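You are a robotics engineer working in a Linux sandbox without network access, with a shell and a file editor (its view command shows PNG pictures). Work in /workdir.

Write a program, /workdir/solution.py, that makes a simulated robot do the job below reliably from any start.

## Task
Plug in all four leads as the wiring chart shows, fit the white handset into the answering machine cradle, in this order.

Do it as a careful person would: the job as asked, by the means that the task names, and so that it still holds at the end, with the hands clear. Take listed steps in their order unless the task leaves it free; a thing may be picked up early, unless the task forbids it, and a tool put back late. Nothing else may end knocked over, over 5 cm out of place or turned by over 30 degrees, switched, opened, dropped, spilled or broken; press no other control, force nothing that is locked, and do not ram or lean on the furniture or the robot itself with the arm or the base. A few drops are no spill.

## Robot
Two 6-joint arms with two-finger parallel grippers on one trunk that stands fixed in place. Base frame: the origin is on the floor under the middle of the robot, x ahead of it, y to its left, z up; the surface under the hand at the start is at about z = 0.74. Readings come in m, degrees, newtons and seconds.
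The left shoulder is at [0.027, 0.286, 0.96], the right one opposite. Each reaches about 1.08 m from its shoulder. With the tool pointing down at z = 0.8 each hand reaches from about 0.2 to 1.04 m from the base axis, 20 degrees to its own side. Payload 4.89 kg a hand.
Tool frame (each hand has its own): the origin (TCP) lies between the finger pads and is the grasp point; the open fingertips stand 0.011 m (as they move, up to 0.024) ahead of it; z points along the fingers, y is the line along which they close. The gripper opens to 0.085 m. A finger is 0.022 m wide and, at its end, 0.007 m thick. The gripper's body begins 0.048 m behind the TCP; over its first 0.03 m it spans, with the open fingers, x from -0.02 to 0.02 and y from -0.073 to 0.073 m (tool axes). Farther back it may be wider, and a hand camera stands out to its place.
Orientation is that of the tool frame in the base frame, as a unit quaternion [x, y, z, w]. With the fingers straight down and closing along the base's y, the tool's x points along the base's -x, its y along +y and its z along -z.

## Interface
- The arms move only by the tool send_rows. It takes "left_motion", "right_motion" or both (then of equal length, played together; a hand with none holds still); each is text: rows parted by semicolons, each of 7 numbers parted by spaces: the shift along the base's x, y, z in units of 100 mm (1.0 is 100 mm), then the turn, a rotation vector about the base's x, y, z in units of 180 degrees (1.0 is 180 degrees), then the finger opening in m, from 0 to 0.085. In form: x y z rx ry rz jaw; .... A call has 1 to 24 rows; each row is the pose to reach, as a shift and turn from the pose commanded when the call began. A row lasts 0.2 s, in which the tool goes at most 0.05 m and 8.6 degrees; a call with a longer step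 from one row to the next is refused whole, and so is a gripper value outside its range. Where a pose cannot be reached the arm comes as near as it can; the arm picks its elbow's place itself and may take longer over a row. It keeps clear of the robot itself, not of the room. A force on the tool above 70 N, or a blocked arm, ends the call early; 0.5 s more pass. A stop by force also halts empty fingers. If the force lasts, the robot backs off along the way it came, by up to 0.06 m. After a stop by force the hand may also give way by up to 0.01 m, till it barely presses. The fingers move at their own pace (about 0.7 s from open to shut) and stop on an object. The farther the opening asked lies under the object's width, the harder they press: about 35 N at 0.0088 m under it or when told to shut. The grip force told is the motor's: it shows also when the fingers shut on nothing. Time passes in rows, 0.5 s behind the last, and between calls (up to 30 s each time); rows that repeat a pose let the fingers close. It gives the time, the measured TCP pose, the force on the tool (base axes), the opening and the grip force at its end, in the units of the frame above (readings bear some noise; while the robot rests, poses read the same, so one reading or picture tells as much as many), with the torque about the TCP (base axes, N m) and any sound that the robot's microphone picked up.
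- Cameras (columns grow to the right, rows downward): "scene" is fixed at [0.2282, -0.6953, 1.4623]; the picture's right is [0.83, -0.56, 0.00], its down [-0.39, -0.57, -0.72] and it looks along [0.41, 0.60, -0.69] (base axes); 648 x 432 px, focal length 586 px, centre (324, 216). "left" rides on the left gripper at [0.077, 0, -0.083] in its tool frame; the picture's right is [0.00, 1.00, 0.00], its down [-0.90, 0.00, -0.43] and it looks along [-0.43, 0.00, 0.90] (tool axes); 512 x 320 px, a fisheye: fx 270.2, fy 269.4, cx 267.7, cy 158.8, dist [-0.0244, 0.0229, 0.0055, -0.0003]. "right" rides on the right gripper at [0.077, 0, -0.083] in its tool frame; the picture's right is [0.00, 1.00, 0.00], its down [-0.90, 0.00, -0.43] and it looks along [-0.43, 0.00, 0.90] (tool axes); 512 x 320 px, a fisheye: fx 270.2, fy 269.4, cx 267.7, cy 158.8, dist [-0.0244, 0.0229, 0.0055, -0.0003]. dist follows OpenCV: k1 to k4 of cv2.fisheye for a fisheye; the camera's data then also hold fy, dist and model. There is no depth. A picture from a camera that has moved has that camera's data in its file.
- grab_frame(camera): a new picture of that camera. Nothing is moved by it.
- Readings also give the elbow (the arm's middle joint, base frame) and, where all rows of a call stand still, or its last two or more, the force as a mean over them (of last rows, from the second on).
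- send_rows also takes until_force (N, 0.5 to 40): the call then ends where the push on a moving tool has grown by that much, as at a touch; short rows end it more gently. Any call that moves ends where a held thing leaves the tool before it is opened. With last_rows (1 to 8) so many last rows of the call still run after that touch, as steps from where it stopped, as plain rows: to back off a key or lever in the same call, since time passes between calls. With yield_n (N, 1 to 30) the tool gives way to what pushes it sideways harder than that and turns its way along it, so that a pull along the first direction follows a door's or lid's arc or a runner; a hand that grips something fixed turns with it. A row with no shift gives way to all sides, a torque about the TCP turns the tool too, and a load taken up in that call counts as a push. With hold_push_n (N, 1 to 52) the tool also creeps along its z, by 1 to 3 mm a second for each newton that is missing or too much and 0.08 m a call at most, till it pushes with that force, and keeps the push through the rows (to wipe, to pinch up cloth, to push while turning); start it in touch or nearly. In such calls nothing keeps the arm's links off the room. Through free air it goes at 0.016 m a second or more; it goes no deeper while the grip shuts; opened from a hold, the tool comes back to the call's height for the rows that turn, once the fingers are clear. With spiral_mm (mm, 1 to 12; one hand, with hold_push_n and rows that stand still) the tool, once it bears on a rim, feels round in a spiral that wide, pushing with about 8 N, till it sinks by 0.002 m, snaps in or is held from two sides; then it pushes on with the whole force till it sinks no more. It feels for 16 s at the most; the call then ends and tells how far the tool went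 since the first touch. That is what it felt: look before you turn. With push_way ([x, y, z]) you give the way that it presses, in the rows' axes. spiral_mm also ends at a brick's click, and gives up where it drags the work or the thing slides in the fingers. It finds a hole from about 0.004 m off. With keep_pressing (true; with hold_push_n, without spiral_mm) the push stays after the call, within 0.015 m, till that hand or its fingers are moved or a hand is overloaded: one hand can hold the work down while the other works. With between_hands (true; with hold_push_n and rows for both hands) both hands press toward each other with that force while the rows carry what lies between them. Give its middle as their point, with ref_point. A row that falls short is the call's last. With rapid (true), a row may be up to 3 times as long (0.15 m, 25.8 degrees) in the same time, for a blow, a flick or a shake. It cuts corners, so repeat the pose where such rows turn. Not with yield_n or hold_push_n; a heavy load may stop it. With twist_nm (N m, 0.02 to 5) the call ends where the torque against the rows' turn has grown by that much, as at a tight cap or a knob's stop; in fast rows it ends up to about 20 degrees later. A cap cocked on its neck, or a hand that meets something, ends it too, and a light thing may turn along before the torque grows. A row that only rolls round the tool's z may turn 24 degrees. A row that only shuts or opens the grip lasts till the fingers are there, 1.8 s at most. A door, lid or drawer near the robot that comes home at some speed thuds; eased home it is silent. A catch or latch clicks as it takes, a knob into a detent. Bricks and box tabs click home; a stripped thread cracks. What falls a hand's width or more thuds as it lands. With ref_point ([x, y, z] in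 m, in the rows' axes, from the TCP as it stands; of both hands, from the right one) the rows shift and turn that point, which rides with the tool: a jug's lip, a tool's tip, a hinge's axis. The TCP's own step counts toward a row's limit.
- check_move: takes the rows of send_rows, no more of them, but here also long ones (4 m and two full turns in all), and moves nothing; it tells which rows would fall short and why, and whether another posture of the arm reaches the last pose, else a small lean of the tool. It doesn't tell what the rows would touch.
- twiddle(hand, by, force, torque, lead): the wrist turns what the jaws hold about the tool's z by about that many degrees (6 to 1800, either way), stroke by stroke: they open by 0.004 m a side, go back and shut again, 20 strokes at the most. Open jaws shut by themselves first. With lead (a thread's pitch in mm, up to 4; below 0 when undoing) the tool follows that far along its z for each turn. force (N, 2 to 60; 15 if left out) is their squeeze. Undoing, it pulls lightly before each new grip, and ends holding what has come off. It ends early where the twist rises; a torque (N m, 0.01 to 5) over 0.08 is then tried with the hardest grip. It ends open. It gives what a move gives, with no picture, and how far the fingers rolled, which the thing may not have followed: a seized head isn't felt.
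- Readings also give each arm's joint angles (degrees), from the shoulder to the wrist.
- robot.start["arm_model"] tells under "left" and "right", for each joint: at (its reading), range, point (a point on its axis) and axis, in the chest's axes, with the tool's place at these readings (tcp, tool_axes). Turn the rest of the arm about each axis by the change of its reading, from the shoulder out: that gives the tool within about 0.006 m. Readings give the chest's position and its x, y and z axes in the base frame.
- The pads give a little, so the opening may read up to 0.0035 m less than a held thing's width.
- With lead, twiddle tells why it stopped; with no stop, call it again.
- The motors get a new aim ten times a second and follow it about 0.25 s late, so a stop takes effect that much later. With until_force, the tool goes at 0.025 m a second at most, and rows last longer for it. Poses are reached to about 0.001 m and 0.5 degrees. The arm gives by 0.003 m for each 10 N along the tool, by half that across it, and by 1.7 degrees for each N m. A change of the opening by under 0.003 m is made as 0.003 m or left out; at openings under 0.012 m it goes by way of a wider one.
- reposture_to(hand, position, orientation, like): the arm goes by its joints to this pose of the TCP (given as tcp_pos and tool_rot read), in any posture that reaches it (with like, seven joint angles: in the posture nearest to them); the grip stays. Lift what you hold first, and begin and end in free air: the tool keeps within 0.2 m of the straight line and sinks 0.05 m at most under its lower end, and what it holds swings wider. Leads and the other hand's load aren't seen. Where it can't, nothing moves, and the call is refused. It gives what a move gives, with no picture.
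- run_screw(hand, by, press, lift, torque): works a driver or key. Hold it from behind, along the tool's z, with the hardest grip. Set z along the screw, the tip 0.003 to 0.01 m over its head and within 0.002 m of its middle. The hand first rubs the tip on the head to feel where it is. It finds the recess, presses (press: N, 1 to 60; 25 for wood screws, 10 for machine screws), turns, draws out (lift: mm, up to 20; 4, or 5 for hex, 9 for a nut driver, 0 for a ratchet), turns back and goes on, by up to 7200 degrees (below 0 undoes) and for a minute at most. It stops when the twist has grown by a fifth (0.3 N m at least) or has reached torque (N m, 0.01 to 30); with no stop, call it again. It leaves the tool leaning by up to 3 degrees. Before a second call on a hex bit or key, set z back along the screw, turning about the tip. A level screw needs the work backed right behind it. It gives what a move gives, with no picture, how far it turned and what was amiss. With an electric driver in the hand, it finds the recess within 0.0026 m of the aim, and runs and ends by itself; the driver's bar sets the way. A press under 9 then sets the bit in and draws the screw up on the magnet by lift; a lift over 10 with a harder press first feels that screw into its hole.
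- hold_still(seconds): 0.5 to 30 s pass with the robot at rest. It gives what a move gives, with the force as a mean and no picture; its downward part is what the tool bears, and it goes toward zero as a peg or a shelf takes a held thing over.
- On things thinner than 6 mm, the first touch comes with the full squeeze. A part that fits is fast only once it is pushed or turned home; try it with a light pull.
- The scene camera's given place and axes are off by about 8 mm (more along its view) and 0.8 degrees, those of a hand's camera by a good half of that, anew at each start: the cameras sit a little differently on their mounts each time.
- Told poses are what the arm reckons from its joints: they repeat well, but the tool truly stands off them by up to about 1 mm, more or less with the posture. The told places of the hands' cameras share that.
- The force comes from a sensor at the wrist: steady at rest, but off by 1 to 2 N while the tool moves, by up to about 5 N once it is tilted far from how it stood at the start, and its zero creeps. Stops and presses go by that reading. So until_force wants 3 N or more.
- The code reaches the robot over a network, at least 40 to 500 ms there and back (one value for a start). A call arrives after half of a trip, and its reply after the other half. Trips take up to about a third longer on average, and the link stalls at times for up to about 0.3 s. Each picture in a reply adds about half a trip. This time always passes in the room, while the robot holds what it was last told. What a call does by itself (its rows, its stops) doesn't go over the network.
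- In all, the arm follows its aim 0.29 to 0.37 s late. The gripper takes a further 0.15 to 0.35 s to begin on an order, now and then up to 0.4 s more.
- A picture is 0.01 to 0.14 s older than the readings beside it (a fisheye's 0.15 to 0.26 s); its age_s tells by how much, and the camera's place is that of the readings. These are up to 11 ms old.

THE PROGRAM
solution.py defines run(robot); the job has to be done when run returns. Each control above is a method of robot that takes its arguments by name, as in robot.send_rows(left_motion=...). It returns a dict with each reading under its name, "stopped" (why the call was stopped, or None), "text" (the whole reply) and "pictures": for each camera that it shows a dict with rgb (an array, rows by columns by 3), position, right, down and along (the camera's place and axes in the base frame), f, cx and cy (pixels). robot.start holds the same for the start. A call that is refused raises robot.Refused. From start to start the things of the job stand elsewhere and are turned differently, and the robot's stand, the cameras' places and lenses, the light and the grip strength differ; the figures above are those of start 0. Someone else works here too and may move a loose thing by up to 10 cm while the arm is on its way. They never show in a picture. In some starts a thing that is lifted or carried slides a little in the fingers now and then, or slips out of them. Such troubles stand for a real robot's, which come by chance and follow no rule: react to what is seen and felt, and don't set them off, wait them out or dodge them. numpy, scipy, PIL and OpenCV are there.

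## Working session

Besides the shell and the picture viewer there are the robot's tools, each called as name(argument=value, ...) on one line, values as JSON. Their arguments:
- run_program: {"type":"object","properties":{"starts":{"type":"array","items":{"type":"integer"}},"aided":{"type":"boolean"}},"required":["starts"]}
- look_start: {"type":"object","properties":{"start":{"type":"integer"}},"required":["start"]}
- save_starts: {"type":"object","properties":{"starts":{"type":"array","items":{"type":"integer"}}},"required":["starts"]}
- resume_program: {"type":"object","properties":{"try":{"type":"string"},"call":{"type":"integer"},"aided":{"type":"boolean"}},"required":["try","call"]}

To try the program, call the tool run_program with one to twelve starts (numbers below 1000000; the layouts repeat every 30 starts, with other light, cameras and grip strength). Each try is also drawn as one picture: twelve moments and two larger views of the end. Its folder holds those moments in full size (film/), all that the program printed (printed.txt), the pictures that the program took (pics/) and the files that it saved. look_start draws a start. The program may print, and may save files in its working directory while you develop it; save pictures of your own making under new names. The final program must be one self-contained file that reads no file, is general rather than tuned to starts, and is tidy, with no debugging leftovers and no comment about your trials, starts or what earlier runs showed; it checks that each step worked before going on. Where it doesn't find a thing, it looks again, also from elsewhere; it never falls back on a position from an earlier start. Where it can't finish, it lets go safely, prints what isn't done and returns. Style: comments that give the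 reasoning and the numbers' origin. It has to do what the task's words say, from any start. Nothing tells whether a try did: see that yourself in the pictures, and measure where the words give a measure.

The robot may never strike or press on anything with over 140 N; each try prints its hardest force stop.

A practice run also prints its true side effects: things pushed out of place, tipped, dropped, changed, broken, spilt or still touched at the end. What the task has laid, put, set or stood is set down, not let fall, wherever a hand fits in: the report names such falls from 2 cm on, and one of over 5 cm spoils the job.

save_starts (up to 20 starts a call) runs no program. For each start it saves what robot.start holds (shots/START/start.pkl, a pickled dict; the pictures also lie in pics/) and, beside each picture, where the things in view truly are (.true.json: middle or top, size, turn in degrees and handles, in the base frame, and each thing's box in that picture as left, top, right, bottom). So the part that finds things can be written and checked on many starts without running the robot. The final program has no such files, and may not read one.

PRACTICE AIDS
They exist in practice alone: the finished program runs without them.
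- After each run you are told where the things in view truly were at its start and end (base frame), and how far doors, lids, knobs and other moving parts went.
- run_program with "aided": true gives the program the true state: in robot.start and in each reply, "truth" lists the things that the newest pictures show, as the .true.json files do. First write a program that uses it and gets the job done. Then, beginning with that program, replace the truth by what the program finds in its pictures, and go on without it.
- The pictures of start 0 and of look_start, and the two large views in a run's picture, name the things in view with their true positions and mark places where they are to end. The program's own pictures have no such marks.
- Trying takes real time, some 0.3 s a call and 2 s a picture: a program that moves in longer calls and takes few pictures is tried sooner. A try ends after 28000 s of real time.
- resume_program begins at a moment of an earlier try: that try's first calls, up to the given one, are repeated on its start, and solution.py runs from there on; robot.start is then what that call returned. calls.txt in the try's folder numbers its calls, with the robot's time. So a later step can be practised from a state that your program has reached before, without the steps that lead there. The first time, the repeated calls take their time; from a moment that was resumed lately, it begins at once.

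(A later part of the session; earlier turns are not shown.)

```bash
cd /workdir; grep -v '^grab\|move err' $(ls -d runs/* | tail -1)/printed.txt | cut -c1-220
```

```text
  STEP 0 [[ 0.   0.   0.   0.   0.8  0.8  0.8  0.8  0.8  0.8  0.8  0.8]
 [-0.1 -0.1 -0.1 -0.1  0.1  0.   0.   0.   0.   0.   0.   0. ]
 [-0.1 -0.1 -0.1 -0.1  0.   0.   0.   0.   0.   0.   0.   0. ]]
  STEP 1 [[ 0.   0.   0.  -0.1  0.   0.   0.   0.4  0.4 -0.1 -0.1 -0.1]
 [ 0.   0.   0.   1.1  1.   1.   1.   1.7  1.7  1.   1.   1. ]
 [ 0.   0.   0.   0.  -0.1  0.   0.  -0.1 -0.1 -0.1 -0.1 -0.1]]
  STEP 2 [[ 0.   0.   0.  -0.1  0.   0.   0.   0.   0.   0.   0.   0. ]
 [ 0.   0.   0.  -0.1 -0.1 -0.1 -0.1 -0.1 -0.1 -0.1 -0.1 -0.1]
 [ 0.   0.   0.   0.8  0.8  0.8  0.8  0.8  0.8  0.8  0.8  0.8]]
  T [([0.616, 0.291, 0.746], -128.0, 90), ([0.571, 0.235, 0.746], -128.0, 90)]
  OFF 0 0 from [-4.8  0.3 -0.2] to [3.3 0.  0.2] [0.2, 0.1, -0.6] stopped in row 11 (l
  OFF 1 0 from [-3.8  1.  -0.3] to [ 3.7  0.1 -0.1] [1.3, -1.3, -0.5] stopped in row 11 (l
  OFF 2 0 from [-3.7  2.3  0.7] to [-0.6  2.3  0.7] [-1.1, 0.0, -0.6] stopped in row 7 (le
  OFF 3 0 from [-4.2  3.2  0.2] to [-0.4  3.2  0.2] [-1.3, 0.2, -0.7] stopped in row 7 (le
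  OFF -1 0 from [-3.4 -1.2  0.1] to [ 2.5 -0.3 -0.1] [0.9, 0.6, -1.2] stopped in row 9 (le
  OFF -2 0 from [-4.6 -1.9  0.7] to [-0.3 -2.2  0.9] [-1.3, 0.6, -0.2] stopped in row 7 (le
  OFF -3 0 from [-3.7 -3.2  0.4] to [-0.4 -3.2  0.1] [-1.3, 0.1, -0.4] stopped in row 7 (le
  OFF 0 1 from [-5.1 -0.2  1.4] to [ 3.2 -0.5  0.5] [-0.1, 0.5, -1.1] stopped in row 11 (l
  OFF 0 2 from [-3.5  0.   1.9] to [ 1.4 -0.1  0.6] [-0.3, 0.5, -3.3] stopped in row 7 (le
  OFF 0 3 from [-4.1  0.4  2.8] to [1.3 0.  1.2] [0.4, 0.2, -3.5] stopped in row 8 (le
  OFF 0 -1 from [-3.3 -0.2 -1.3] to [ 1.9 -0.4  0.4] [0.5, 0.4, 1.9] stopped in row 9 (le
  OFF 0 -2 from [-3.8 -0.9 -1.3] to [ 1.1 -0.5 -1.2] [-0.5, 0.7, -0.4] stopped in row 8 (le
  OFF 0 -3 from [-4.1 -0.9 -2.7] to [ 0.2 -0.5 -2.3] [-0.7, 0.4, -0.5] stopped in row 8 (le
  T [([0.767, 0.304, 0.788], -90.0, 89), ([0.576, 0.219, 0.746], 178.0, 90)]
  > [-0.6  0.2 -0.2] [0.7653, 0.3054, 0.8079] [-0.4, 0.3, -0.3] [-0.43, 0.14, -0.38] [-0.06, -0.08, -0.04] []
  > [ 1.5 -0.1  0.3] [0.7674, 0.3051, 0.8084] [-1.1, 0.8, 0.6] [-1.01, 0.76, 0.49] [0.02, -0.12, 0.0] []
  > [2.4 0.  0.3] [0.7683, 0.3052, 0.8084] [-2.8, -0.4, 0.0] [-3.0, -0.51, 0.01] [-0.05, -0.03, -0.05] []
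  > [3.3 0.2 0.5] [0.7692, 0.3054, 0.8086] [-4.8, -0.5, 1.8] [-4.6, -0.3, 1.81] [-0.01, -0.11, -0.03] []
  > [3.9 0.  0.3] [0.7698, 0.3052, 0.8084] [-5.1, 0.8, 0.4] [-5.26, 0.91, 0.58] [-0.02, -0.01, 0.0] []
  > [6.2 0.  0.3] [0.7721, 0.3052, 0.8084] [-6.0, 0.5, 2.4] [-6.19, 0.35, 2.46] [-0.07, -0.05, -0.04] []
  > [ 6.7 -0.3  0.4] [0.7726, 0.3049, 0.8085] [-7.5, -0.7, 1.4] [-7.41, -0.62, 1.39] [-0.07, 0.02, -0.07] []
  > [ 7.5 -0.1  0.3] [0.7734, 0.3051, 0.8084] [-10.5, 1.0, 3.2] [-10.32, 0.72, 3.36] [-0.07, -0.01, -0.04] []
  > [ 7.7 -0.1  0.3] [0.7736, 0.3051, 0.8084] [-13.0, 0.8, 4.0] [-12.97, 0.99, 3.99] [0.01, 0.07, -0.01] []
  > [10.8  0.1  0.1] [0.7767, 0.3053, 0.8082] [-9.2, 0.1, 3.2] [-9.06, 0.03, 3.26] [-0.05, 0.0, -0.04] []
  > [10.9  0.   0.2] [0.7768, 0.3052, 0.8083] [-11.8, 0.7, 2.6] [-11.69, 0.79, 2.7] [-0.01, 0.08, 0.0] []
  > [12.7  0.   0.3] [0.7786, 0.3052, 0.8084] [-11.6, 0.0, 4.0] [-11.69, 0.17, 4.13] [0.0, 0.01, 0.02] []
  > [12.8  0.   0.4] [0.7787, 0.3052, 0.8085] [-16.4, 0.3, 3.5] [-16.31, 0.28, 3.42] [-0.01, 0.04, 0.1] []
  > [12.9 -0.1  0.4] [0.7788, 0.3051, 0.8085] [-21.4, 0.4, 5.7] [-21.52, 0.23, 5.82] [-0.04, 0.1, 0.06] []
  T [([0.784, 0.304, 0.788], -90.0, 89), ([0.576, 0.219, 0.746], 178.0, 90)]
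  > [12.9 -0.2  0.3] [0.7788, 0.305, 0.8084] [-16.5, 0.7, 3.2] [-16.42, 0.71, 3.24] [-0.02, 0.06, 0.06] []
  > [12.8 -0.2  0.3] [0.7787, 0.305, 0.8084] [-11.9, 1.1, 2.3] [-11.9, 1.14, 2.47] [-0.03, 0.02, 0.05] []
  > [12.8 -0.1  0.2] [0.7787, 0.3051, 0.8083] [-9.3, -0.5, 2.1] [-9.49, -0.37, 1.89] [-0.03, 0.02, 0.03] []
  > [12.7 -0.1  0.2] [0.7786, 0.3051, 0.8083] [-5.4, -0.1, 1.1] [-5.51, -0.06, 0.93] [-0.02, -0.02, -0.01] []
  > [12.6  0.   0. ] [0.7785, 0.3052, 0.8081] [1.6, -1.5, -0.9] [1.55, -1.62, -0.82] [-0.08, -0.12, -0.07] []
  > [12.5  0.   0. ] [0.7784, 0.3052, 0.8081] [6.3, -1.3, -1.4] [6.27, -1.44, -1.48] [-0.08, -0.2, -0.07] []
  T [([0.784, 0.304, 0.788], -90.0, 90), ([0.576, 0.219, 0.746], 178.0, 90)]
  >  [0.7784, 0.3052, 0.808] [-0.7, 0.1, -0.5] [-0.54, 0.06, -0.39] [-0.04, -0.11, -0.01] []
  T [([0.784, 0.304, 0.788], -90.0, 90), ([0.576, 0.219, 0.746], 178.0, 90)]
  T [([0.677, 0.118, 0.746], -79.0, 90), ([0.69, 0.048, 0.746], -80.0, 90), ([0.706, -0.143, 0.746], -82.0, 90), ([0.717, -0.214, 0.746], -82.0, 90)]
  OFF 0 0 from [-4.  -0.4  0.1] to [ 1.9  0.  -0.1] [-0.3, 0.3, -0.7] stopped in row 8 (le
  OFF 1 0 from [-3.6  1.1 -0.4] to [ 1.6  0.  -0.3] [1.9, -1.9, -1.3] stopped in row 8 (le
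  OFF 2 0 from [-4.4  1.3 -0.4] to [-0.9  0.4 -0.2] [0.4, -3.8, -0.9] stopped in row 5 (le
  OFF 3 0 from [-4.4  3.1  0.8] to [-0.9  2.6  0.3] [-0.8, -0.3, -0.8] stopped in row 7 (le
  OFF -1 0 from [-4.7 -1.   0.4] to [ 2.1 -0.1 -0.4] [1.0, 0.6, -0.7] stopped in row 9 (le
  OFF -2 0 from [-3.9 -2.3 -0.2] to [ 1.5 -0.4 -0.4] [2.3, 3.5, -0.7] stopped in row 8 (le
  OFF -3 0 from [-4.4 -2.5  0. ] to [-0.6 -2.  -0.3] [-1.1, 0.2, -0.5] stopped in row 7 (le
  OFF 0 1 from [-4.1  0.   0.5] to [ 1.5 -0.1  0. ] [-0.6, 0.2, -0.8] stopped in row 9 (le
  OFF 0 2 from [-4.2 -0.8  2.1] to [ 1.7 -0.1  1.3] [0.0, 0.6, -1.0] stopped in row 9 (le
  OFF 0 3 from [-5.  -0.6  3.5] to [ 1.7 -0.1  2.9] [-1.3, 0.4, -0.8] stopped in row 10 (l
  OFF 0 -1 from [-3.9  0.  -1.4] to [-0.8  0.1 -1.6] [-1.0, 0.3, -0.6] stopped in row 6 (le
  OFF 0 -2 from [-3.6  0.7 -1.7] to [-0.9  0.2 -2. ] [-1.3, 0.5, -0.8] stopped in row 6 (le
  OFF 0 -3 from [-4.6  0.2 -3.2] to [-1.   0.1 -2.8] [-1.2, 0.4, -0.5] stopped in row 7 (le
  T [([0.769, 0.039, 0.788], -90.0, 83), ([0.753, 0.044, 0.747], -52.0, 90), ([0.706, -0.143, 0.746], -82.0, 90), ([0.717, -0.214, 0.746], -82.0, 90)]
  > [-0.4 -0.2  0.3] [0.7679, 0.0399, 0.8085] [-3.8, 1.0, 0.6] [-3.77, 1.06, 0.47] [-0.02, -0.07, -0.01] []
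  > [-0.  -0.4  0.9] [0.7683, 0.0397, 0.8091] [-6.1, 0.8, 1.7] [-6.2, 0.95, 1.73] [0.01, -0.01, 0.0] []
  > [ 0.1 -0.4  1.1] [0.7684, 0.0397, 0.8093] [-12.4, 2.3, 3.2] [-12.4, 2.18, 3.26] [0.01, 0.11, 0.03] []
  > [ 0.4 -0.5  1.3] [0.7687, 0.0396, 0.8095] [-15.7, 1.9, 4.2] [-15.88, 2.02, 4.24] [0.03, 0.16, 0.02] []
  > [ 0.7 -0.3  1.9] [0.769, 0.0398, 0.8101] [-19.5, 1.8, 5.1] [-19.3, 1.84, 5.13] [0.01, 0.19, 0.02] []
  > [ 0.8 -0.4  2. ] [0.7691, 0.0397, 0.8102] [-22.9, 3.8, 7.0] [-23.0, 3.76, 7.23] [0.05, 0.24, 0.04] []
  > [ 0.9 -0.4  2.1] [0.7692, 0.0397, 0.8103] [-27.2, 4.1, 7.7] [-27.31, 3.98, 7.77] [0.06, 0.36, 0.05] []
  > [7.8 0.  0.9] [0.7761, 0.0401, 0.8091] [-11.8, 2.1, 2.8] [-11.7, 2.05, 2.76] [-0.04, 0.03, 0.02] []
  > [ 8.7 -0.1  0.9] [0.777, 0.04, 0.8091] [-13.2, 1.8, 2.5] [-13.3, 1.85, 2.66] [-0.01, 0.07, 0.0] []
  > [ 8.8 -0.1  0.9] [0.7771, 0.04, 0.8091] [-16.1, 2.3, 3.2] [-16.41, 2.28, 3.27] [0.0, 0.13, 0.01] []
  > [9.4 0.1 0.5] [0.7777, 0.0402, 0.8087] [-21.9, 3.8, 3.2] [-21.91, 3.72, 3.18] [0.01, 0.2, 0.04] []
  > [9.6 0.1 0.4] [0.7779, 0.0402, 0.8086] [-22.7, 3.7, 2.5] [-22.84, 3.72, 2.54] [0.03, 0.24, 0.04] []
  > [10.3 -0.1 -0.2] [0.7786, 0.04, 0.808] [-28.8, 5.5, 3.5] [-28.83, 5.45, 3.44] [0.02, 0.41, 0.02] []
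  > [10.5 -0.1 -0.3] [0.7788, 0.04, 0.8079] [-30.2, 3.5, 3.9] [-30.44, 3.54, 3.83] [0.0, 0.52, 0.02] []
  T [([0.782, 0.039, 0.788], -90.0, 90), ([0.757, 0.044, 0.746], -51.0, 90), ([0.706, -0.143, 0.746], -82.0, 90), ([0.717, -0.214, 0.746], -82.0, 90)]
  > [10.5 -0.1 -0.3] [0.7788, 0.04, 0.8079] [-26.7, 3.6, 3.5] [-26.74, 3.47, 3.41] [-0.03, 0.49, 0.01] []
  > [10.4 -0.1 -0.4] [0.7787, 0.04, 0.8078] [-22.6, 3.6, 2.7] [-22.69, 3.5, 2.75] [-0.03, 0.43, 0.01] []
  > [10.3 -0.1 -0.4] [0.7786, 0.04, 0.8078] [-18.8, 3.5, 2.1] [-18.72, 3.59, 2.15] [0.0, 0.34, 0.01] []
  > [10.3 -0.1 -0.5] [0.7786, 0.04, 0.8077] [-14.1, 3.4, -0.2] [-14.02, 3.37, -0.22] [-0.02, 0.26, 0.01] []
  > [10.1  0.  -0.6] [0.7784, 0.0401, 0.8076] [-6.9, 1.6, -1.4] [-7.01, 1.57, -1.49] [-0.04, 0.15, -0.01] []
  > [10.   0.1 -0.7] [0.7783, 0.0402, 0.8075] [-4.6, -0.3, -2.2] [-4.46, -0.12, -2.17] [-0.07, 0.05, -0.04] []
  > [ 9.9  0.1 -0.7] [0.7782, 0.0402, 0.8075] [-1.5, 0.2, -3.6] [-1.28, 0.3, -3.7] [-0.07, 0.0, -0.03] []
  T [([0.782, 0.039, 0.788], -90.0, 91), ([0.757, 0.044, 0.746], -51.0, 90), ([0.706, -0.143, 0.746], -82.0, 90), ([0.717, -0.214, 0.746], -82.0, 90)]
  >  [0.7782, 0.0401, 0.8085] [-0.4, 0.0, -0.6] [-0.74, 0.18, -1.51] [0.0, -0.1, -0.03] []
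  T [([0.782, 0.039, 0.788], -90.0, 91), ([0.757, 0.044, 0.746], -51.0, 90), ([0.706, -0.143, 0.746], -82.0, 90), ([0.717, -0.214, 0.746], -82.0, 90)]
```

```bash
cd /workdir; cat > dev/proto.py <<'EOF'
import time, pickle
import numpy as np, cv2
from scipy.spatial.transform import Rotation as Rot
np.set_printoptions(precision=4,suppress=True,linewidth=200)
DOWN = np.diag([-1.,1,-1])
def axes(ang):
    return Rot.from_euler('ZXY',[ang[0],ang[2],-ang[1]],degrees=True).as_matrix()@DOWN
def angles(R):
    a=Rot.from_matrix(R@DOWN).as_euler('ZXY',degrees=True); return np.array([a[0],-a[2],a[1]])
def head(y): return np.array([np.cos(np.radians(y)),np.sin(np.radians(y)),0])
LOG=[]
class Hand:
    def __init__(s,robot,h):
        s.r=robot; s.h=h; s.last=robot.start; s.jaw=.085; s.sync()
        st=robot.start; m=st['arm_model'][h]; use=[0,1,3,4,5,6]
        s.at=np.radians(m['at'])[use]; s.rng=np.radians(m['range'])[use]
        c=np.array(st['chest position'])
        s.pt=np.array(m['point'])[use]+c; s.ax=np.array(m['axis'])[use]; s.ax/=np.linalg.norm(s.ax,axis=1)[:,None]
        s.p0=np.array(m['tcp'])+c; s.R0=Rot.from_matrix(np.array(m['tool_axes']).T).as_matrix()
    def fk(s,q):
        R=np.eye(3); t=np.zeros(3); P=[];A=[]
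        for k in range(6):
            P.append(R@s.pt[k]+t); A.append(R@s.ax[k])
            r=Rot.from_rotvec(s.ax[k]*(q[k]-s.at[k])).as_matrix()
            t=t+R@(s.pt[k]-r@s.pt[k]); R=R@r
        return R@s.p0+t,R@s.R0,np.array(P),np.array(A)
    def bend(s,p,ang):
        q=s.at.copy(); R=axes(ang)
        for it in range(60):
            pp,RR,P,A=s.fk(q)
            e=np.r_[p-pp,.3*Rot.from_matrix(R@RR.T).as_rotvec()]
            if np.linalg.norm(e)<1e-3: return np.degrees(q[2])
            J=np.vstack([np.cross(A,pp-P).T,.3*A.T])
            dq=np.linalg.solve(J.T@J+1e-3*np.eye(6),J.T@e)
            q=np.clip(q+dq*min(1,.3/np.abs(dq).max()),s.rng[:,0],s.rng[:,1])
        return 0
    @property
    def pos(s): return np.array(s.last[s.h+'_tcp_pos'])
    @property
    def rot(s): return Rot.from_quat(s.last[s.h+'_tool_rot']).as_matrix()
    def sync(s): s.p=s.pos; s.a=angles(s.rot)
    def go(s,*way,jaw=None,step=.045,hold=0,fine=False,**kw):
        if jaw is not None: s.jaw=jaw
        rows=[]; p,a=s.p,s.a
        for q,b in way:
            q=p if q is None else np.array(q,float); b=a if b is None else np.array(b,float)
            d=np.linalg.norm(q-p); n=max(1,int(np.ceil(max(d/step,np.linalg.norm(b-a)/8))))
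            rows+=[(p+(q-p)*(k+1)/n,a+(b-a)*(k+1)/n) for k in range(n)]
            if fine and q is not None and d>.006 and np.array_equal(q,way[-1][0]): rows.insert(-1,(q-(q-p)/d*.004,b))
            p,a=q,b
        rows+=[(p,a)]*hold or ([] if rows else [(p,a)])
        heard=[]
        while rows:
            part,rows=rows[:24],rows[24:]; R=axes(s.a)
            txt=';'.join(' '.join(f'{v:.5f}' for v in [*((q-s.p)*10),*(Rot.from_matrix(axes(b)@R.T).as_rotvec()/np.pi),s.jaw]) for q,b in part)
            s.last=r=s.r.send_rows(**{s.h+'_motion':txt},**kw)
            extra=[l[:150] for l in r['text'].split('\n') if not l.startswith(('left_','right_','chest','clock','left j','right j'))]
            if r['stopped']:
                if "row's line" in r['stopped']:
                    u=part[-1][0]-s.p; u/=np.linalg.norm(u); s.p=s.p+u*((s.pos-s.p)@u)
                else: s.sync()
                rows=[]
            else: s.p,s.a=part[-1]
            print(f'   {r["clock"]} {s.h} {"fine" if fine else ""} err',np.round((s.pos-s.p)*1000,1),np.round(angles(s.rot)-s.a,1),'F',r.get(s.h+'_mean force',r[s.h+'_ft_force']),'gap',r[s.h+'_finger_gap'],r[s.h+'_grip_force'],[e.replace("the force on the tool changed by as much as was asked","FORCE")[:110] for e in extra])
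        return s.last
    def look(s,tag='',cam=None):
        r=s.r.grab_frame(camera=cam or s.h)
        LOG.append((tag,cam or s.h,r,{k:v for k,v in s.last.items() if k!='pictures'}))
        return r
SOCK=dict(LINE=0,DSL=-.125,PHONE=-.195,R12=-.265,TEL=-.378,P6=-.442,B12=-.555,B6=-.625)
LEAN=15
class Job:
    def __init__(s,robot):
        s.r=robot; s.L=Hand(robot,'left'); s.R=Hand(robot,'right'); s.T=robot.start['truth']
        s.cr=np.array([t for t in s.T if 'cradle' in t['name']][0]['top']); s.face=s.cr[0]-.039
        s.active=None
    def sock(s,n): return np.array([s.face,s.cr[1]+.390+SOCK[n],.788])
    def use(s,h):
        if s.active is not h:
            o=s.R if h is s.L else s.L
            o.go(([*o.p[:2],max(o.p[2],1.0)],None),([.33,.48 if o is s.L else -.48,1.1],(0,0,0)))
            s.active=h
        return h
    def truth(s,h,tag):
        s.T=h.look(tag)['truth']; return s.T
    def free(s,col):
        return sorted([t for t in s.T if t['name']==col+' plug' and not(t['centre'][2]>.775 and t['centre'][0]>s.face-.03)],key=lambda t:-t['centre'][1])
    def dump(s,tag):
        print('##',tag,' '.join(f"{t['name'][:3]}({t['centre'][0]-s.face:.3f},{t['centre'][1]-s.cr[1]:.3f},{t['centre'][2]:.3f},{(t['yaw']+270)%360-180:.0f},{t['tilt']})" for t in s.T if 'plug' in t['name'] or 'handset' in t['name']))
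    def survey(s,h,y,tag='survey'):
        s.use(h); h.go(([*h.p[:2],max(h.p[2],.93)],None),([s.face-.17,y,.95],(0,-10,0)),jaw=.085,hold=1); s.truth(h,tag); s.dump(tag)
    def near(s,P):
        return min([t for t in s.T if t['name']==P['name']],key=lambda t:np.linalg.norm(np.array(t['centre'])-P['centre']))
    def pick(s,h,P):
        s.use(h)
        yaw=(P['yaw']+270)%360-180; c=np.array(P['centre'])
        h.go(([*h.p[:2],max(h.p[2],.92)],None),([*(c+head(yaw)*.035)[:2],.92],(yaw,0,0)),([*(c+head(yaw)*.035)[:2],.86],None),jaw=.03,hold=1); s.truth(h,'top'); P=s.near(P)
        for k in range(3):
            yaw=(P['yaw']+270)%360-180; c=np.array(P['centre']); tcp=c-head(yaw)*(.0063-(.001 if 'black' in P['name'] else 0)); tcp[2]+=.7665-.746
            h.go((tcp+[0,0,.06],(yaw,LEAN,0)),hold=1); s.truth(h,'pre'); Q=s.near(P)
            if np.linalg.norm(np.array(Q['centre'])-P['centre'])<.002: break
            print('## MOVED'); P=Q
        h.go((tcp+[0,0,.012],None)); h.go((tcp-[0,0,.004],None),step=.004,until_force=4); print('touch z',h.pos[2])
        h.go((h.p+[0,0,.0015],None)); h.go(jaw=0,hold=2); s.truth(h,'gripped'); s.held(h,P)
        return P
    def held(s,h,P):
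        Q=min([t for t in s.T if t['name']==P['name']],key=lambda t:np.linalg.norm(np.array(t['centre'])-h.pos-[0,0,-.02]))
        o=Rot.from_euler('z',-h.a[0],degrees=True).apply(np.array(Q['centre'])-h.pos)
        print('## inhand',np.round(o*1000,1),round((Q['yaw']+270-h.a[0])%360-180),Q['tilt'])
        return o
    def plug(s,P,name):
        S=s.sock(name); c=np.array(P['centre']); yaw=(P['yaw']+270)%360-180
        h=max((s.L,s.R),key=lambda h:min(h.bend(c+[0,0,.08],(yaw,LEAN,0)),h.bend(c+head(yaw)*.035+[0,0,.17],(yaw,0,0)),h.bend(S+[-.015,0,.02],(0,LEAN,0))))
        print('#### plug',name,h.h)
        P=s.pick(h,P); half=.023 if 'black' in P['name'] else .025
        o=np.array([.0063,0,-.0205]); at=S-o-[half,0,0]
        r=h.go(([*h.p[:2],.835],None),([at[0]-.025,at[1],.835],(0,LEAN,0)),(at-[.02,0,0],None),fine=True,hold=1,step=.03)
        s.truth(h,'held'); o2=s.held(h,P)
        if r['stopped'] or np.linalg.norm(o2-o)>.008:
            print('## LOST'); h.go((h.p+[0,0,.05],None),jaw=.03); return False
        if np.linalg.norm(o2-o)>.0018: at=S-o2-[half,0,0]; print('## SLID')
        h.go((at-[.005,0,0],None),fine=True); s.truth(h,'near')
        h.go((at+[.02,0,0],None),step=.004,until_force=8); print('depth',(h.pos-at)*1000)
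        h.go((h.p+[.03,0,0],None),step=.004,until_force=30); print('depth',(h.pos-at)*1000); s.truth(h,'home')
        h.go(jaw=.03,hold=2); s.truth(h,'open'); h.go((h.p+[-.012,0,.05],None),([h.p[0]-.03,h.p[1],.92],None))
        return True
    def lead(s,col,which,names,first=None):
        y=np.mean([s.sock(n)[1] for n in names]); h=s.L if y>-.02 else s.R
        s.survey(h,y); F=s.free(col); F=F[:2] if which==0 else F[-2:]
        if first is None: first=0 if s.sock(names[0])[1]-F[1]['centre'][1]>F[0]['centre'][1]-s.sock(names[1])[1] else 1
        for k in range(2):
            if s.plug(F[first],names[first]): break
            s.survey(h,y); F=s.free(col); F=F[:2] if which==0 else F[-2:]
        for k in range(2):
            s.survey(s.active,np.clip(y,-.1,.5) if s.active is s.L else np.clip(y,-.5,.1)); F=s.free(col)
            if s.plug(F[0] if which==0 else F[-1],names[1-first]): break
    def handset(s): return [t for t in s.T if 'handset' in t['name']][0]
    def park(s):
        h=s.use(s.R); H=s.handset(); c=np.array(H['centre'])
        for dx,dy in ((-.12,.1),(-.12,-.1),(.05,0)):
            h.go(([c[0]+dx,c[1]+dy,1.0],(0,0,0)),hold=1); s.truth(h,'handset far')
        H=s.handset(); c=np.array(H['centre'])
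        psi=(H['yaw']+270)%360-180; k=min(range(-2,3),key=lambda k:max(abs(psi-90*k),abs(90*k))); a=psi-90*k
        h.go(([c[0],c[1],.97],(a,0,0)),hold=1); s.truth(h,'handset top'); s.dump('hs'); c=np.array(s.handset()['centre'])
        h.go(([c[0],c[1],.92],None),hold=1); s.truth(h,'handset pre')
        h.go(([c[0],c[1],.875],None)); h.go(jaw=0,hold=2); s.truth(h,'handset gripped')
        spot=[s.face-.12,s.cr[1]-.42]
        h.go(([c[0],c[1],.89],None),([min(c[0],s.face-.07),c[1],.89],None),([*spot,.89],(-90*k,0,0)),step=.03,hold=1); s.truth(h,'handset held'); s.dump('hs held')
        h.go(([*spot,.865],None),step=.004,until_force=4); h.go(jaw=.085,hold=2); h.go(([*spot,.97],None)); s.truth(h,'handset parked'); s.dump('parked')
    def cradle(s):
        h=s.use(s.R); A=(0,25,0)
        h.go(([*h.p[:2],.97],None),(s.cr+[-.02,0,.10],A),hold=1,jaw=.085); s.truth(h,'cradle')
        c=np.array(s.handset()['centre']); h.go(([*h.p[:2],.97],None),([c[0]-.03,c[1],.97],A),hold=1); s.truth(h,'handset top2')
        H=s.handset(); c=np.array(H['centre']); psi=(H['yaw']+270)%360-180
        h.go(([c[0]-.02,c[1],.92],(psi,25,0)),hold=1); s.truth(h,'handset pre2'); c=np.array(s.handset()['centre'])
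        h.go(([c[0]-.005,c[1],.875],None)); h.go(jaw=0,hold=2); s.truth(h,'handset gripped2')
        over=s.cr+[-.005,0,.135+.012]
        h.go(([*h.p[:2],1.0],None),([*over[:2],1.0],A),(over,None),step=.03,hold=1,fine=True); s.truth(h,'handset over'); s.dump('over'); print(h.pos-s.handset()['centre'])
        h.go((over-[0,0,.05],None),step=.004,until_force=5); s.truth(h,'handset in'); s.dump('in'); print(h.pos-over)
        h.go((h.p-[0,0,.02],None),step=.004,until_force=20); s.truth(h,'handset pushed'); s.dump('pushed'); print(h.pos-over)
        h.go(jaw=.085,hold=2); h.go((h.p+[-.04,0,.07],None)); s.truth(h,'handset done'); s.dump('done')
def run(robot):
    J=Job(robot); t=time.time()
    try:
        J.dump('start'); J.park()
        J.lead('grey',0,('LINE','DSL'))
        J.lead('black',1,('P6','B6'))
        J.lead('black',0,('R12','B12'),first=1)
        J.lead('green',0,('PHONE','TEL'))
        J.survey(J.R,J.cr[1],'end')
        J.cradle()
        J.R.go(([.33,-.48,1.1],(0,0,0)))
    finally:
        pickle.dump(LOG,open('log.pkl','wb')); print('real',time.time()-t)
EOF
cp dev/proto.py solution.py
```

```text
(no output)
```

run_program(starts=[14,6,26,24], aided=true)

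```text
start 14: the program ran to its end; ended at 303 s after 227 calls; force stops 0; side effects: none; picture: runs/006_start14/film.png
truly, at the start (base frame, m): grey lead middle [0.584, 0.425, 0.743]; grey plug middle [0.694, 0.44, 0.746], turned -101.0 degrees; grey plug middle [0.68, 0.369, 0.746], turned -101.0 degrees; green lead middle [0.52, 0.098, 0.743]; green plug middle [0.623, 0.138, 0.746], turned -88.0 degrees; green plug middle [0.626, 0.066, 0.746], turned -88.0 degrees; black lead middle [0.547, 0.23, 0.743]; black plug middle [0.644, 0.28, 0.746], turned -82.0 degrees; black plug middle [0.654, 0.209, 0.746], turned -82.0 degrees; black lead middle [0.558, -0.069, 0.743]; black plug middle [0.666, -0.053, 0.746], turned -101.0 degrees; black plug middle [0.652, -0.124, 0.746], turned -101.0 degrees; white handset middle [0.624, -0.262, 0.814], turned -51.0 degrees; answering machine cradle top [0.8, 0.02, 0.824], turned -90.0 degrees
truly, at the end (base frame, m): grey lead middle [0.65, 0.347, 0.766]; grey plug middle [0.749, 0.41, 0.788], turned -90.0 degrees; grey plug middle [0.749, 0.285, 0.788], turned -90.0 degrees; green lead middle [0.656, 0.123, 0.767]; green plug middle [0.748, 0.215, 0.788], turned -90.0 degrees; green plug middle [0.748, 0.032, 0.788], turned -90.0 degrees; black lead middle [0.651, -0.052, 0.755]; black plug middle [0.729, 0.069, 0.747], turned -67.0 degrees; black plug middle [0.747, -0.144, 0.788], turned -91.0 degrees; black lead middle [0.656, -0.123, 0.764]; black plug middle [0.746, -0.032, 0.787], turned -90.0 degrees; black plug middle [0.747, -0.215, 0.788], turned -91.0 degrees; white handset middle [0.8, 0.02, 0.898], turned -90.0 degrees; answering machine cradle top [0.8, 0.02, 0.824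], turned -90.0 degrees
-0.015,-0.052,0.787,0,92) bla(-0.014,-0.235,0.788,-1,91) whi(-0.120,-0.420,0.814,0,0)
   276.8 right  err [-0.6  0.7 -0.4] [ 0.1  0.2 -0.1] F [-0.5, 0.2, -0.9] gap 0.0853 0.0 []
   280.6 right  err [-1.   0.6  0. ] [ 0.1  0.3 -0.1] F [0.0, 0.3, -1.1] gap 0.0853 0.0 []
   282.2 right  err [-0.8  0.6 -0.2] [ 0.1  0.2 -0.1] F [-0.5, 0.3, -0.5] gap 0.0853 0.0 []
   283.6 right  err [-0.8  0.5 -0.3] [ 0.1  0.2 -0.1] F [-0.1, 0.0, -0.7] gap 0.0853 0.1 []
   286.3 right  err [-0.8  0.4 -0.3] [ 0.1  0.3 -0.1] F [-0.13, -0.06, -0.48] gap 0.048 32.8 []
   291.9 right fine err [-0.3  1.  -0.1] [ 0.1  0.2 -0.1] F [0.2, 0.8, -2.6] gap 0.048 32.7 []
## over gre(-0.012,0.390,0.788,0,90) gre(-0.012,0.265,0.788,0,90) gre(-0.013,0.195,0.788,0,90) gre(-0.013,0.012,0.788,0,90) bla(-0.032,0.049,0.747,23,89) bla(-0.014,-0.164,0.788,-1,91) bla(-0.015,-0.052,0.787,0,92) bla(-0.014,-0.235,0.788,-1,91) whi(0.040,0.001,0.910,0,0)
[-0.0063  0.      0.0609]
   293.9 right  err [-0.2  1.   0. ] [ 0.2  0.3 -0.2] F [0.2, 0.1, -0.3] gap 0.048 32.4 ["stopped in row 6 (right hand): FORCE; the commanded pose now lies on the row's line, as far along as t"]
## in gre(-0.012,0.390,0.788,0,90) gre(-0.012,0.265,0.788,0,90) gre(-0.013,0.195,0.788,0,90) gre(-0.013,0.012,0.788,0,90) bla(-0.032,0.049,0.747,23,89) bla(-0.014,-0.164,0.788,-1,91) bla(-0.015,-0.052,0.787,0,92) bla(-0.014,-0.235,0.788,-1,91) whi(0.040,0.001,0.898,0,0)
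[-0.0002  0.001  -0.0123]
   295.9 right  err [-0.6  0.5  0. ] [0.2 0.8 0.2] F [0.8, 0.2, -0.5] gap 0.048 32.7 ["stopped in row 6 (right hand): FORCE; the commanded pose now lies on the row's line, as far along as t"]
## pushed gre(-0.012,0.390,0.788,0,90) gre(-0.012,0.265,0.788,0,90) gre(-0.013,0.195,0.788,0,90) gre(-0.013,0.012,0.788,0,90) bla(-0.032,0.049,0.747,23,89) bla(-0.014,-0.164,0.788,-1,91) bla(-0.015,-0.052,0.787,0,92) bla(-0.014,-0.235,0.788,-1,91) whi(0.040,0.001,0.898,0,0)
[-0.0006  0.0005 -0.0124]
   298.1 right  err [-0.4  0.6  0.1] [ 0.   0.2 -0.4] F [0.16, 0.48, -0.81] gap 0.0853 0.1 []
   299.3 right  err [-0.6  0.4 -0.5] [ 0.1  0.2 -0.2] F [0.3, 0.7, -1.2] gap 0.0853 0.0 []
## done gre(-0.012,0.390,0.788,0,90) gre(-0.012,0.265,0.788,0,90) gre(-0.013,0.195,0.788,0,90) gre(-0.013,0.012,0.788,0,90) bla(-0.032,0.049,0.747,23,89) bla(-0.014,-0.164,0.788,-1,91) bla(-0.015,-0.052,0.787,0,92) bla(-0.014,-0.235,0.788,-1,91) whi(0.039,0.000,0.898,0,0)
   303.4 right  err [-0.7  1.2 -1.2] [ 0.1  0.3 -0.1] F [0.7, 0.1, -0.2] gap 0.0853 0.0 []
real 336.0125081539154

start 6: the program ran to its end; ended at 377 s after 236 calls; force stops 0; side effects: none; picture: runs/006_start6/film.png
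truly, at the start (base frame, m): grey lead middle [0.496, 0.333, 0.743]; grey plug middle [0.602, 0.362, 0.746], turned -94.0 degrees; grey plug middle [0.597, 0.29, 0.746], turned -94.0 degrees; green lead middle [0.54, -0.088, 0.743]; green plug middle [0.621, -0.014, 0.746], turned -67.0 degrees; green plug middle [0.65, -0.08, 0.746], turned -67.0 degrees; black lead middle [0.528, 0.141, 0.743]; black plug middle [0.632, 0.171, 0.746], turned -94.0 degrees; black plug middle [0.628, 0.099, 0.746], turned -94.0 degrees; black lead middle [0.502, -0.292, 0.743]; black plug middle [0.592, -0.231, 0.746], turned -75.0 degrees; black plug middle [0.611, -0.3, 0.746], turned -75.0 degrees; white handset middle [0.578, -0.47, 0.814], turned -164.0 degrees; answering machine cradle top [0.765, -0.086, 0.824], turned -90.0 degrees
truly, at the end (base frame, m): grey lead middle [0.614, 0.241, 0.765]; grey plug middle [0.713, 0.304, 0.788], turned -90.0 degrees; grey plug middle [0.713, 0.179, 0.788], turned -90.0 degrees; green lead middle [0.54, -0.09, 0.743]; green plug middle [0.623, -0.02, 0.746], turned -68.0 degrees; green plug middle [0.65, -0.08, 0.746], turned -67.0 degrees; black lead middle [0.592, -0.167, 0.756]; black plug middle [0.6, -0.006, 0.748], turned -12.0 degrees; black plug middle [0.711, -0.251, 0.788], turned -90.0 degrees; black lead middle [0.621, -0.229, 0.765]; black plug middle [0.711, -0.138, 0.788], turned -90.0 degrees; black plug middle [0.711, -0.321, 0.788], turned -90.0 degrees; white handset middle [0.765, -0.085, 0.898], turned -90.0 degrees; answering machine cradle top [0.765, -0.086, 0.824], turned -90.0 degrees
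,91) bla(-0.015,-0.052,0.788,0,91) bla(-0.015,-0.235,0.788,0,91) whi(-0.120,-0.420,0.814,0,0)
   346.4 right  err [-0.8  1.5  0. ] [ 0.  -0.3  0.1] F [0.4, 0.6, -0.2] gap 0.0852 0.1 []
   350.8 right  err [-0.6  0.8 -0.4] [ 0.  -0.2  0.2] F [0.0, 1.2, -0.1] gap 0.0852 0.1 []
   353.0 right  err [-0.6  1.2 -0.5] [ 0.  -0.2  0.1] F [0.4, 1.5, 0.4] gap 0.0852 0.1 []
   355.0 right  err [-1.1  1.  -0.1] [ 0.  -0.3  0.1] F [0.3, -0.2, 0.7] gap 0.0852 0.2 []
   357.6 right  err [-1.3  1.3  0. ] [ 0.  -0.2  0.2] F [0.26, -0.04, 1.51] gap 0.048 31.1 []
   363.8 right fine err [-0.2  1.2 -0.5] [-0.  -0.3  0. ] F [0.0, 1.1, -1.3] gap 0.048 31.6 []
## over gre(-0.013,0.390,0.788,0,91) gre(-0.013,0.265,0.788,0,91) gre(-0.103,0.066,0.746,22,90) gre(-0.076,0.006,0.746,23,90) bla(-0.126,0.080,0.748,78,85) bla(-0.015,-0.165,0.788,0,91) bla(-0.015,-0.052,0.788,0,91) bla(-0.015,-0.235,0.788,0,91) whi(0.040,0.001,0.909,0,0)
[-0.0062  0.0002  0.0615]
   366.4 right  err [-0.3  0.8  0. ] [ 0.  -0.2  0.1] F [1.2, -0.1, 1.5] gap 0.048 31.7 ["stopped in row 6 (right hand): FORCE; the commanded pose now lies on the row's line, as far along as t"]
## in gre(-0.013,0.390,0.788,0,91) gre(-0.013,0.265,0.788,0,91) gre(-0.103,0.066,0.746,22,90) gre(-0.076,0.006,0.746,23,90) bla(-0.126,0.080,0.748,78,85) bla(-0.015,-0.165,0.788,0,91) bla(-0.015,-0.052,0.788,0,91) bla(-0.015,-0.235,0.788,0,91) whi(0.040,0.001,0.898,0,0)
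[-0.0003  0.0008 -0.0118]
   369.0 right  err [-0.1  0.8  0. ] [-0.1  0.2  0.1] F [1.8, 0.0, 1.8] gap 0.048 31.5 ["stopped in row 6 (right hand): FORCE; the commanded pose now lies on the row's line, as far along as t"]
## pushed gre(-0.013,0.390,0.788,0,91) gre(-0.013,0.265,0.788,0,91) gre(-0.103,0.066,0.746,22,90) gre(-0.076,0.006,0.746,23,90) bla(-0.126,0.080,0.748,78,85) bla(-0.015,-0.165,0.788,0,91) bla(-0.015,-0.052,0.788,0,91) bla(-0.015,-0.235,0.788,0,91) whi(0.040,0.001,0.898,0,0)
[-0.0001  0.0008 -0.0119]
   371.6 right  err [-0.4  0.8 -0.2] [ 0.  -0.4  0.1] F [0.65, -0.07, 0.6] gap 0.0852 0.2 []
   373.1 right  err [-0.9  0.3 -1. ] [ 0.  -0.3  0.1] F [0.6, -0.7, -0.7] gap 0.0852 0.0 []
## done gre(-0.013,0.390,0.788,0,91) gre(-0.013,0.265,0.788,0,91) gre(-0.103,0.066,0.746,22,90) gre(-0.076,0.006,0.746,23,90) bla(-0.126,0.080,0.748,78,85) bla(-0.015,-0.165,0.788,0,91) bla(-0.015,-0.052,0.788,0,91) bla(-0.015,-0.235,0.788,0,91) whi(0.039,0.001,0.898,0,0)
   377.3 right  err [-0.7  1.9 -0.5] [0.2 0.1 0.1] F [0.8, -0.3, 0.6] gap 0.0852 0.1 []
real 372.051641702652

start 26: the program ran to its end; ended at 302 s after 214 calls; force stops 3, the hardest at 104 N; side effects: none; picture: runs/006_start26/film.png
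truly, at the start (base frame, m): grey lead middle [0.465, 0.336, 0.743]; grey plug middle [0.558, 0.396, 0.746], turned -76.0 degrees; grey plug middle [0.575, 0.326, 0.746], turned -76.0 degrees; green lead middle [0.536, -0.005, 0.743]; green plug middle [0.641, -0.037, 0.746], turned -126.0 degrees; green plug middle [0.599, -0.095, 0.746], turned -126.0 degrees; black lead middle [0.508, 0.237, 0.743]; black plug middle [0.616, 0.243, 0.746], turned -106.0 degrees; black plug middle [0.597, 0.174, 0.746], turned -106.0 degrees; black lead middle [0.514, -0.24, 0.743]; black plug middle [0.59, -0.163, 0.746], turned -64.0 degrees; black plug middle [0.621, -0.227, 0.746], turned -64.0 degrees; white handset middle [0.732, -0.413, 0.814], turned 60.0 degrees; answering machine cradle top [0.73, -0.05, 0.824], turned -90.0 degrees; wiring chart middle [0.962, 0.037, 0.873], turned -90.0 degrees
truly, at the end (base frame, m): grey lead middle [0.578, 0.277, 0.767]; grey plug middle [0.678, 0.339, 0.788], turned -90.0 degrees; grey plug middle [0.678, 0.214, 0.788], turned -90.0 degrees; green lead middle [0.577, 0.077, 0.754]; green plug middle [0.678, 0.145, 0.788], turned -90.0 degrees; green plug middle [0.662, -0.035, 0.746], turned -127.0 degrees; black lead middle [0.625, -0.068, 0.803]; black plug middle [0.674, 0.076, 0.787], turned -94.0 degrees; black plug middle [0.674, -0.216, 0.788], turned -87.0 degrees; black lead middle [0.585, -0.194, 0.765]; black plug middle [0.676, -0.103, 0.788], turned -90.0 degrees; black plug middle [0.676, -0.285, 0.788], turned -90.0 degrees; white handset middle [0.73, -0.05, 0.898], turned -91.0 degrees; answering machine cradle top [0.73, -0.05, 0.824], turned -90.0 degrees
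0.0 ['stops so far: 3, the hardest at 104 N']
   281.3 right  err [ 0.3  0.9 10.5] [-1.3  0.9 -1.5] F [-1.0, 1.0, 0.3] gap 0.0851 0.0 ['stops so far: 3, the hardest at 104 N']
   283.8 right  err [ 0.3  1.1 10.5] [-1.3  1.  -1.5] F [-0.8, 1.33, 0.35] gap 0.0487 33.2 ['stops so far: 3, the hardest at 104 N']
   289.8 right fine err [ 0.7  0.5 10.1] [-1.3  0.9 -1.5] F [-0.8, 1.0, -1.4] gap 0.0487 33.3 ['stops so far: 3, the hardest at 104 N']
## over gre(-0.013,0.389,0.788,0,91) gre(-0.013,0.264,0.788,0,91) gre(-0.013,0.195,0.788,0,90) gre(-0.029,0.015,0.746,-37,90) bla(-0.017,0.126,0.787,-4,92) bla(-0.017,-0.166,0.788,3,91) bla(-0.015,-0.053,0.788,0,91) bla(-0.015,-0.235,0.788,0,92) whi(0.040,0.000,0.910,0,0)
[-0.0053  0.0005  0.0711]
   292.0 right  err [0.4 0.4 0. ] [-1.3  1.  -1.5] F [-0.7, 1.0, 1.1] gap 0.0484 33.1 ['stops so far: 3, the hardest at 104 N', "stopped in row 6 (right hand): FORCE; the commanded pose now lies on the row's line, as far along as t"]
## in gre(-0.013,0.389,0.788,0,91) gre(-0.013,0.264,0.788,0,91) gre(-0.013,0.195,0.788,0,90) gre(-0.029,0.015,0.746,-37,90) bla(-0.017,0.126,0.787,-4,92) bla(-0.017,-0.166,0.788,3,91) bla(-0.015,-0.053,0.788,0,91) bla(-0.015,-0.235,0.788,0,92) whi(0.039,-0.001,0.898,0,0)
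[ 0.0004  0.0004 -0.0016]
   294.2 right  err [0.5 0.4 0. ] [-1.1  1.5 -1.2] F [-0.2, 0.8, 0.9] gap 0.0479 32.2 ['stops so far: 3, the hardest at 104 N', "stopped in row 6 (right hand): FORCE; the commanded pose now lies on the row's line, as far along as t"]
## pushed gre(-0.013,0.389,0.788,0,91) gre(-0.013,0.264,0.788,0,91) gre(-0.013,0.195,0.788,0,90) gre(-0.029,0.015,0.746,-37,90) bla(-0.017,0.126,0.787,-4,92) bla(-0.017,-0.166,0.788,3,91) bla(-0.015,-0.053,0.788,0,91) bla(-0.015,-0.235,0.788,0,92) whi(0.039,0.000,0.898,0,0)
[ 0.0005  0.0004 -0.0019]
   296.4 right  err [0.5 0.3 0.1] [-1.2  1.  -1. ] F [-0.31, 1.02, 0.29] gap 0.0851 0.1 ['stops so far: 3, the hardest at 104 N']
   297.6 right  err [ 0.5  0.5 -0.4] [-1.2  1.1 -1. ] F [-0.2, 1.2, -0.3] gap 0.0851 0.1 ['stops so far: 3, the hardest at 104 N']
## done gre(-0.013,0.389,0.788,0,91) gre(-0.013,0.264,0.788,0,91) gre(-0.013,0.195,0.788,0,90) gre(-0.029,0.015,0.746,-37,90) bla(-0.017,0.126,0.787,-4,92) bla(-0.017,-0.166,0.788,3,91) bla(-0.015,-0.053,0.788,0,91) bla(-0.015,-0.235,0.788,0,92) whi(0.039,0.000,0.898,-1,0)
   301.5 right  err [ 0.6  1.1 -0.2] [-0.4  1.3 -1.7] F [-0.5, 0.1, -0.2] gap 0.0851 0.2 ['stops so far: 3, the hardest at 104 N']
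real 359.9589133262634

start 24: the program ran to its end; ended at 346 s after 237 calls; force stops 0; side effects: none; picture: runs/006_start24/film.png
truly, at the start (base frame, m): grey lead middle [0.702, 0.401, 0.743]; grey plug middle [0.811, 0.381, 0.746], turned -120.0 degrees; grey plug middle [0.775, 0.318, 0.746], turned -120.0 degrees; green lead middle [0.705, -0.036, 0.743]; green plug middle [0.815, -0.038, 0.746], turned -110.0 degrees; green plug middle [0.79, -0.106, 0.746], turned -110.0 degrees; black lead middle [0.677, 0.188, 0.743]; black plug middle [0.783, 0.166, 0.746], turned -122.0 degrees; black plug middle [0.746, 0.104, 0.746], turned -122.0 degrees; black lead middle [0.699, -0.261, 0.743]; black plug middle [0.78, -0.19, 0.746], turned -67.0 degrees; black plug middle [0.809, -0.256, 0.746], turned -67.0 degrees; white handset middle [0.701, -0.326, 0.814], turned 100.0 degrees; answering machine cradle top [0.942, -0.051, 0.824], turned -90.0 degrees
truly, at the end (base frame, m): grey lead middle [0.791, 0.277, 0.766]; grey plug middle [0.89, 0.339, 0.788], turned -90.0 degrees; grey plug middle [0.89, 0.214, 0.788], turned -90.0 degrees; green lead middle [0.757, -0.023, 0.755]; green plug middle [0.886, -0.038, 0.787], turned -91.0 degrees; green plug middle [0.792, -0.108, 0.746], turned -119.0 degrees; black lead middle [0.838, -0.075, 0.784]; black plug middle [0.888, 0.074, 0.788], turned -89.0 degrees; black plug middle [0.887, -0.217, 0.788], turned -87.0 degrees; black lead middle [0.798, -0.193, 0.764]; black plug middle [0.888, -0.103, 0.788], turned -90.0 degrees; black plug middle [0.888, -0.286, 0.788], turned -90.0 degrees; white handset middle [0.941, -0.05, 0.898], turned -90.0 degrees; answering machine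 cradle top [0.942, -0.051, 0.824], turned -90.0 degrees
,91) bla(-0.015,-0.052,0.788,0,91) bla(-0.015,-0.235,0.788,0,92) whi(-0.119,-0.419,0.814,0,0)
   316.7 right  err [ 1.1  0.4 -1.1] [ 0.2  0.1 -0.3] F [0.5, -0.1, -0.2] gap 0.0852 0.0 []
   320.7 right  err [ 1.7  0.2 -0.9] [ 0.2  0.3 -0.1] F [0.4, 0.5, 0.1] gap 0.0852 0.0 []
   322.6 right  err [ 1.3  0.7 -1.2] [ 0.2  0.3 -0.1] F [0.5, -0.3, 0.0] gap 0.0852 0.0 []
   324.2 right  err [ 1.4  0.4 -0.6] [ 0.2  0.3 -0.2] F [0.4, -0.4, -0.2] gap 0.0852 0.1 []
   326.7 right  err [ 1.4  0.2 -0.5] [ 0.2  0.3 -0.1] F [0.24, -0.45, -0.21] gap 0.048 35.4 []
   332.5 right fine err [ 1.5  0.9 -0.8] [ 0.2  0.3 -0.1] F [0.4, -0.2, -1.4] gap 0.048 35.7 []
## over gre(-0.013,0.390,0.788,0,90) gre(-0.013,0.265,0.788,0,90) gre(-0.017,0.013,0.787,-1,91) gre(-0.111,-0.057,0.746,-29,90) bla(-0.015,0.125,0.788,1,91) bla(-0.016,-0.166,0.788,3,91) bla(-0.015,-0.052,0.788,0,91) bla(-0.015,-0.235,0.788,0,92) whi(0.039,0.001,0.910,0,0)
[-0.0035 -0.0001  0.0602]
   334.8 right  err [1.3 0.7 0. ] [ 0.2  0.4 -0.1] F [1.4, 0.2, 0.5] gap 0.048 35.4 ["stopped in row 6 (right hand): FORCE; the commanded pose now lies on the row's line, as far along as t"]
## in gre(-0.013,0.390,0.788,0,90) gre(-0.013,0.265,0.788,0,90) gre(-0.017,0.013,0.787,-1,91) gre(-0.111,-0.057,0.746,-29,90) bla(-0.015,0.125,0.788,1,91) bla(-0.016,-0.166,0.788,3,91) bla(-0.015,-0.052,0.788,0,91) bla(-0.015,-0.235,0.788,0,92) whi(0.039,0.001,0.898,0,0)
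[ 0.0013  0.0007 -0.0128]
   337.2 right  err [1.5 0.8 0. ] [ 0.2  0.8 -0.2] F [1.0, 0.2, 0.8] gap 0.048 35.8 ["stopped in row 6 (right hand): FORCE; the commanded pose now lies on the row's line, as far along as t"]
## pushed gre(-0.013,0.390,0.788,0,90) gre(-0.013,0.265,0.788,0,90) gre(-0.017,0.013,0.787,-1,91) gre(-0.111,-0.057,0.746,-29,90) bla(-0.015,0.125,0.788,1,91) bla(-0.016,-0.166,0.788,3,91) bla(-0.015,-0.052,0.788,0,91) bla(-0.015,-0.235,0.788,0,92) whi(0.039,0.001,0.898,0,1)
[ 0.0015  0.0008 -0.013 ]
   339.4 right  err [ 1.8  0.6 -0.8] [0.2 0.1 0.2] F [0.48, -0.13, -0.11] gap 0.0852 0.0 []
   340.8 right  err [ 1.1  0.4 -0.1] [0.2 0.2 0.2] F [0.5, 0.1, -0.5] gap 0.0852 0.1 []
## done gre(-0.013,0.390,0.788,0,90) gre(-0.013,0.265,0.788,0,90) gre(-0.017,0.013,0.787,-1,91) gre(-0.111,-0.057,0.746,-29,90) bla(-0.015,0.125,0.788,1,91) bla(-0.016,-0.166,0.788,3,91) bla(-0.015,-0.052,0.788,0,91) bla(-0.015,-0.235,0.788,0,92) whi(0.038,0.001,0.898,0,0)
   346.1 right  err [ 1.2 -0.4  0.3] [ 0.5  0.2 -0.1] F [0.1, 0.5, -0.8] gap 0.0852 0.1 []
real 401.5301949977875
```

```bash
cd /workdir; df -h /workdir | tail -1; du -sh runs; for d in $(ls -d runs/* | tail -4); do echo $d; grep '^####\|LOST\|MOVED\|SLID\|^real' $d/printed.txt | tr '\n' ' '; echo; grep -c snap $d/printed.txt; done
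```

```text
/dev/vda        252G  1.8G   80G   3% /
330M	runs
runs/006_start14
#### plug DSL left #### plug LINE left #### plug B6 right #### plug P6 right ## SLID #### plug B12 left ## SLID #### plug R12 left ## LOST #### plug R12 left ## SLID #### plug PHONE left #### plug TEL left real 336.0125081539154 
7
runs/006_start24
#### plug DSL left #### plug LINE left #### plug P6 right ## SLID #### plug B6 right #### plug B12 right #### plug R12 left #### plug PHONE left ## LOST #### plug PHONE left ## LOST #### plug TEL right ## LOST #### plug TEL right ## SLID real 401.5301949977875 
6
runs/006_start26
#### plug DSL left #### plug LINE left #### plug P6 right #### plug B6 right #### plug B12 right #### plug R12 left #### plug PHONE right #### plug TEL right real 359.9589133262634 
7
runs/006_start6
#### plug DSL left #### plug LINE left #### plug P6 right #### plug B6 right #### plug B12 right #### plug R12 left ## LOST #### plug R12 left ## LOST #### plug PHONE left ## LOST #### plug PHONE left ## LOST #### plug TEL right ## LOST #### plug TEL right ## LOST real 372.051641702652 
5
```

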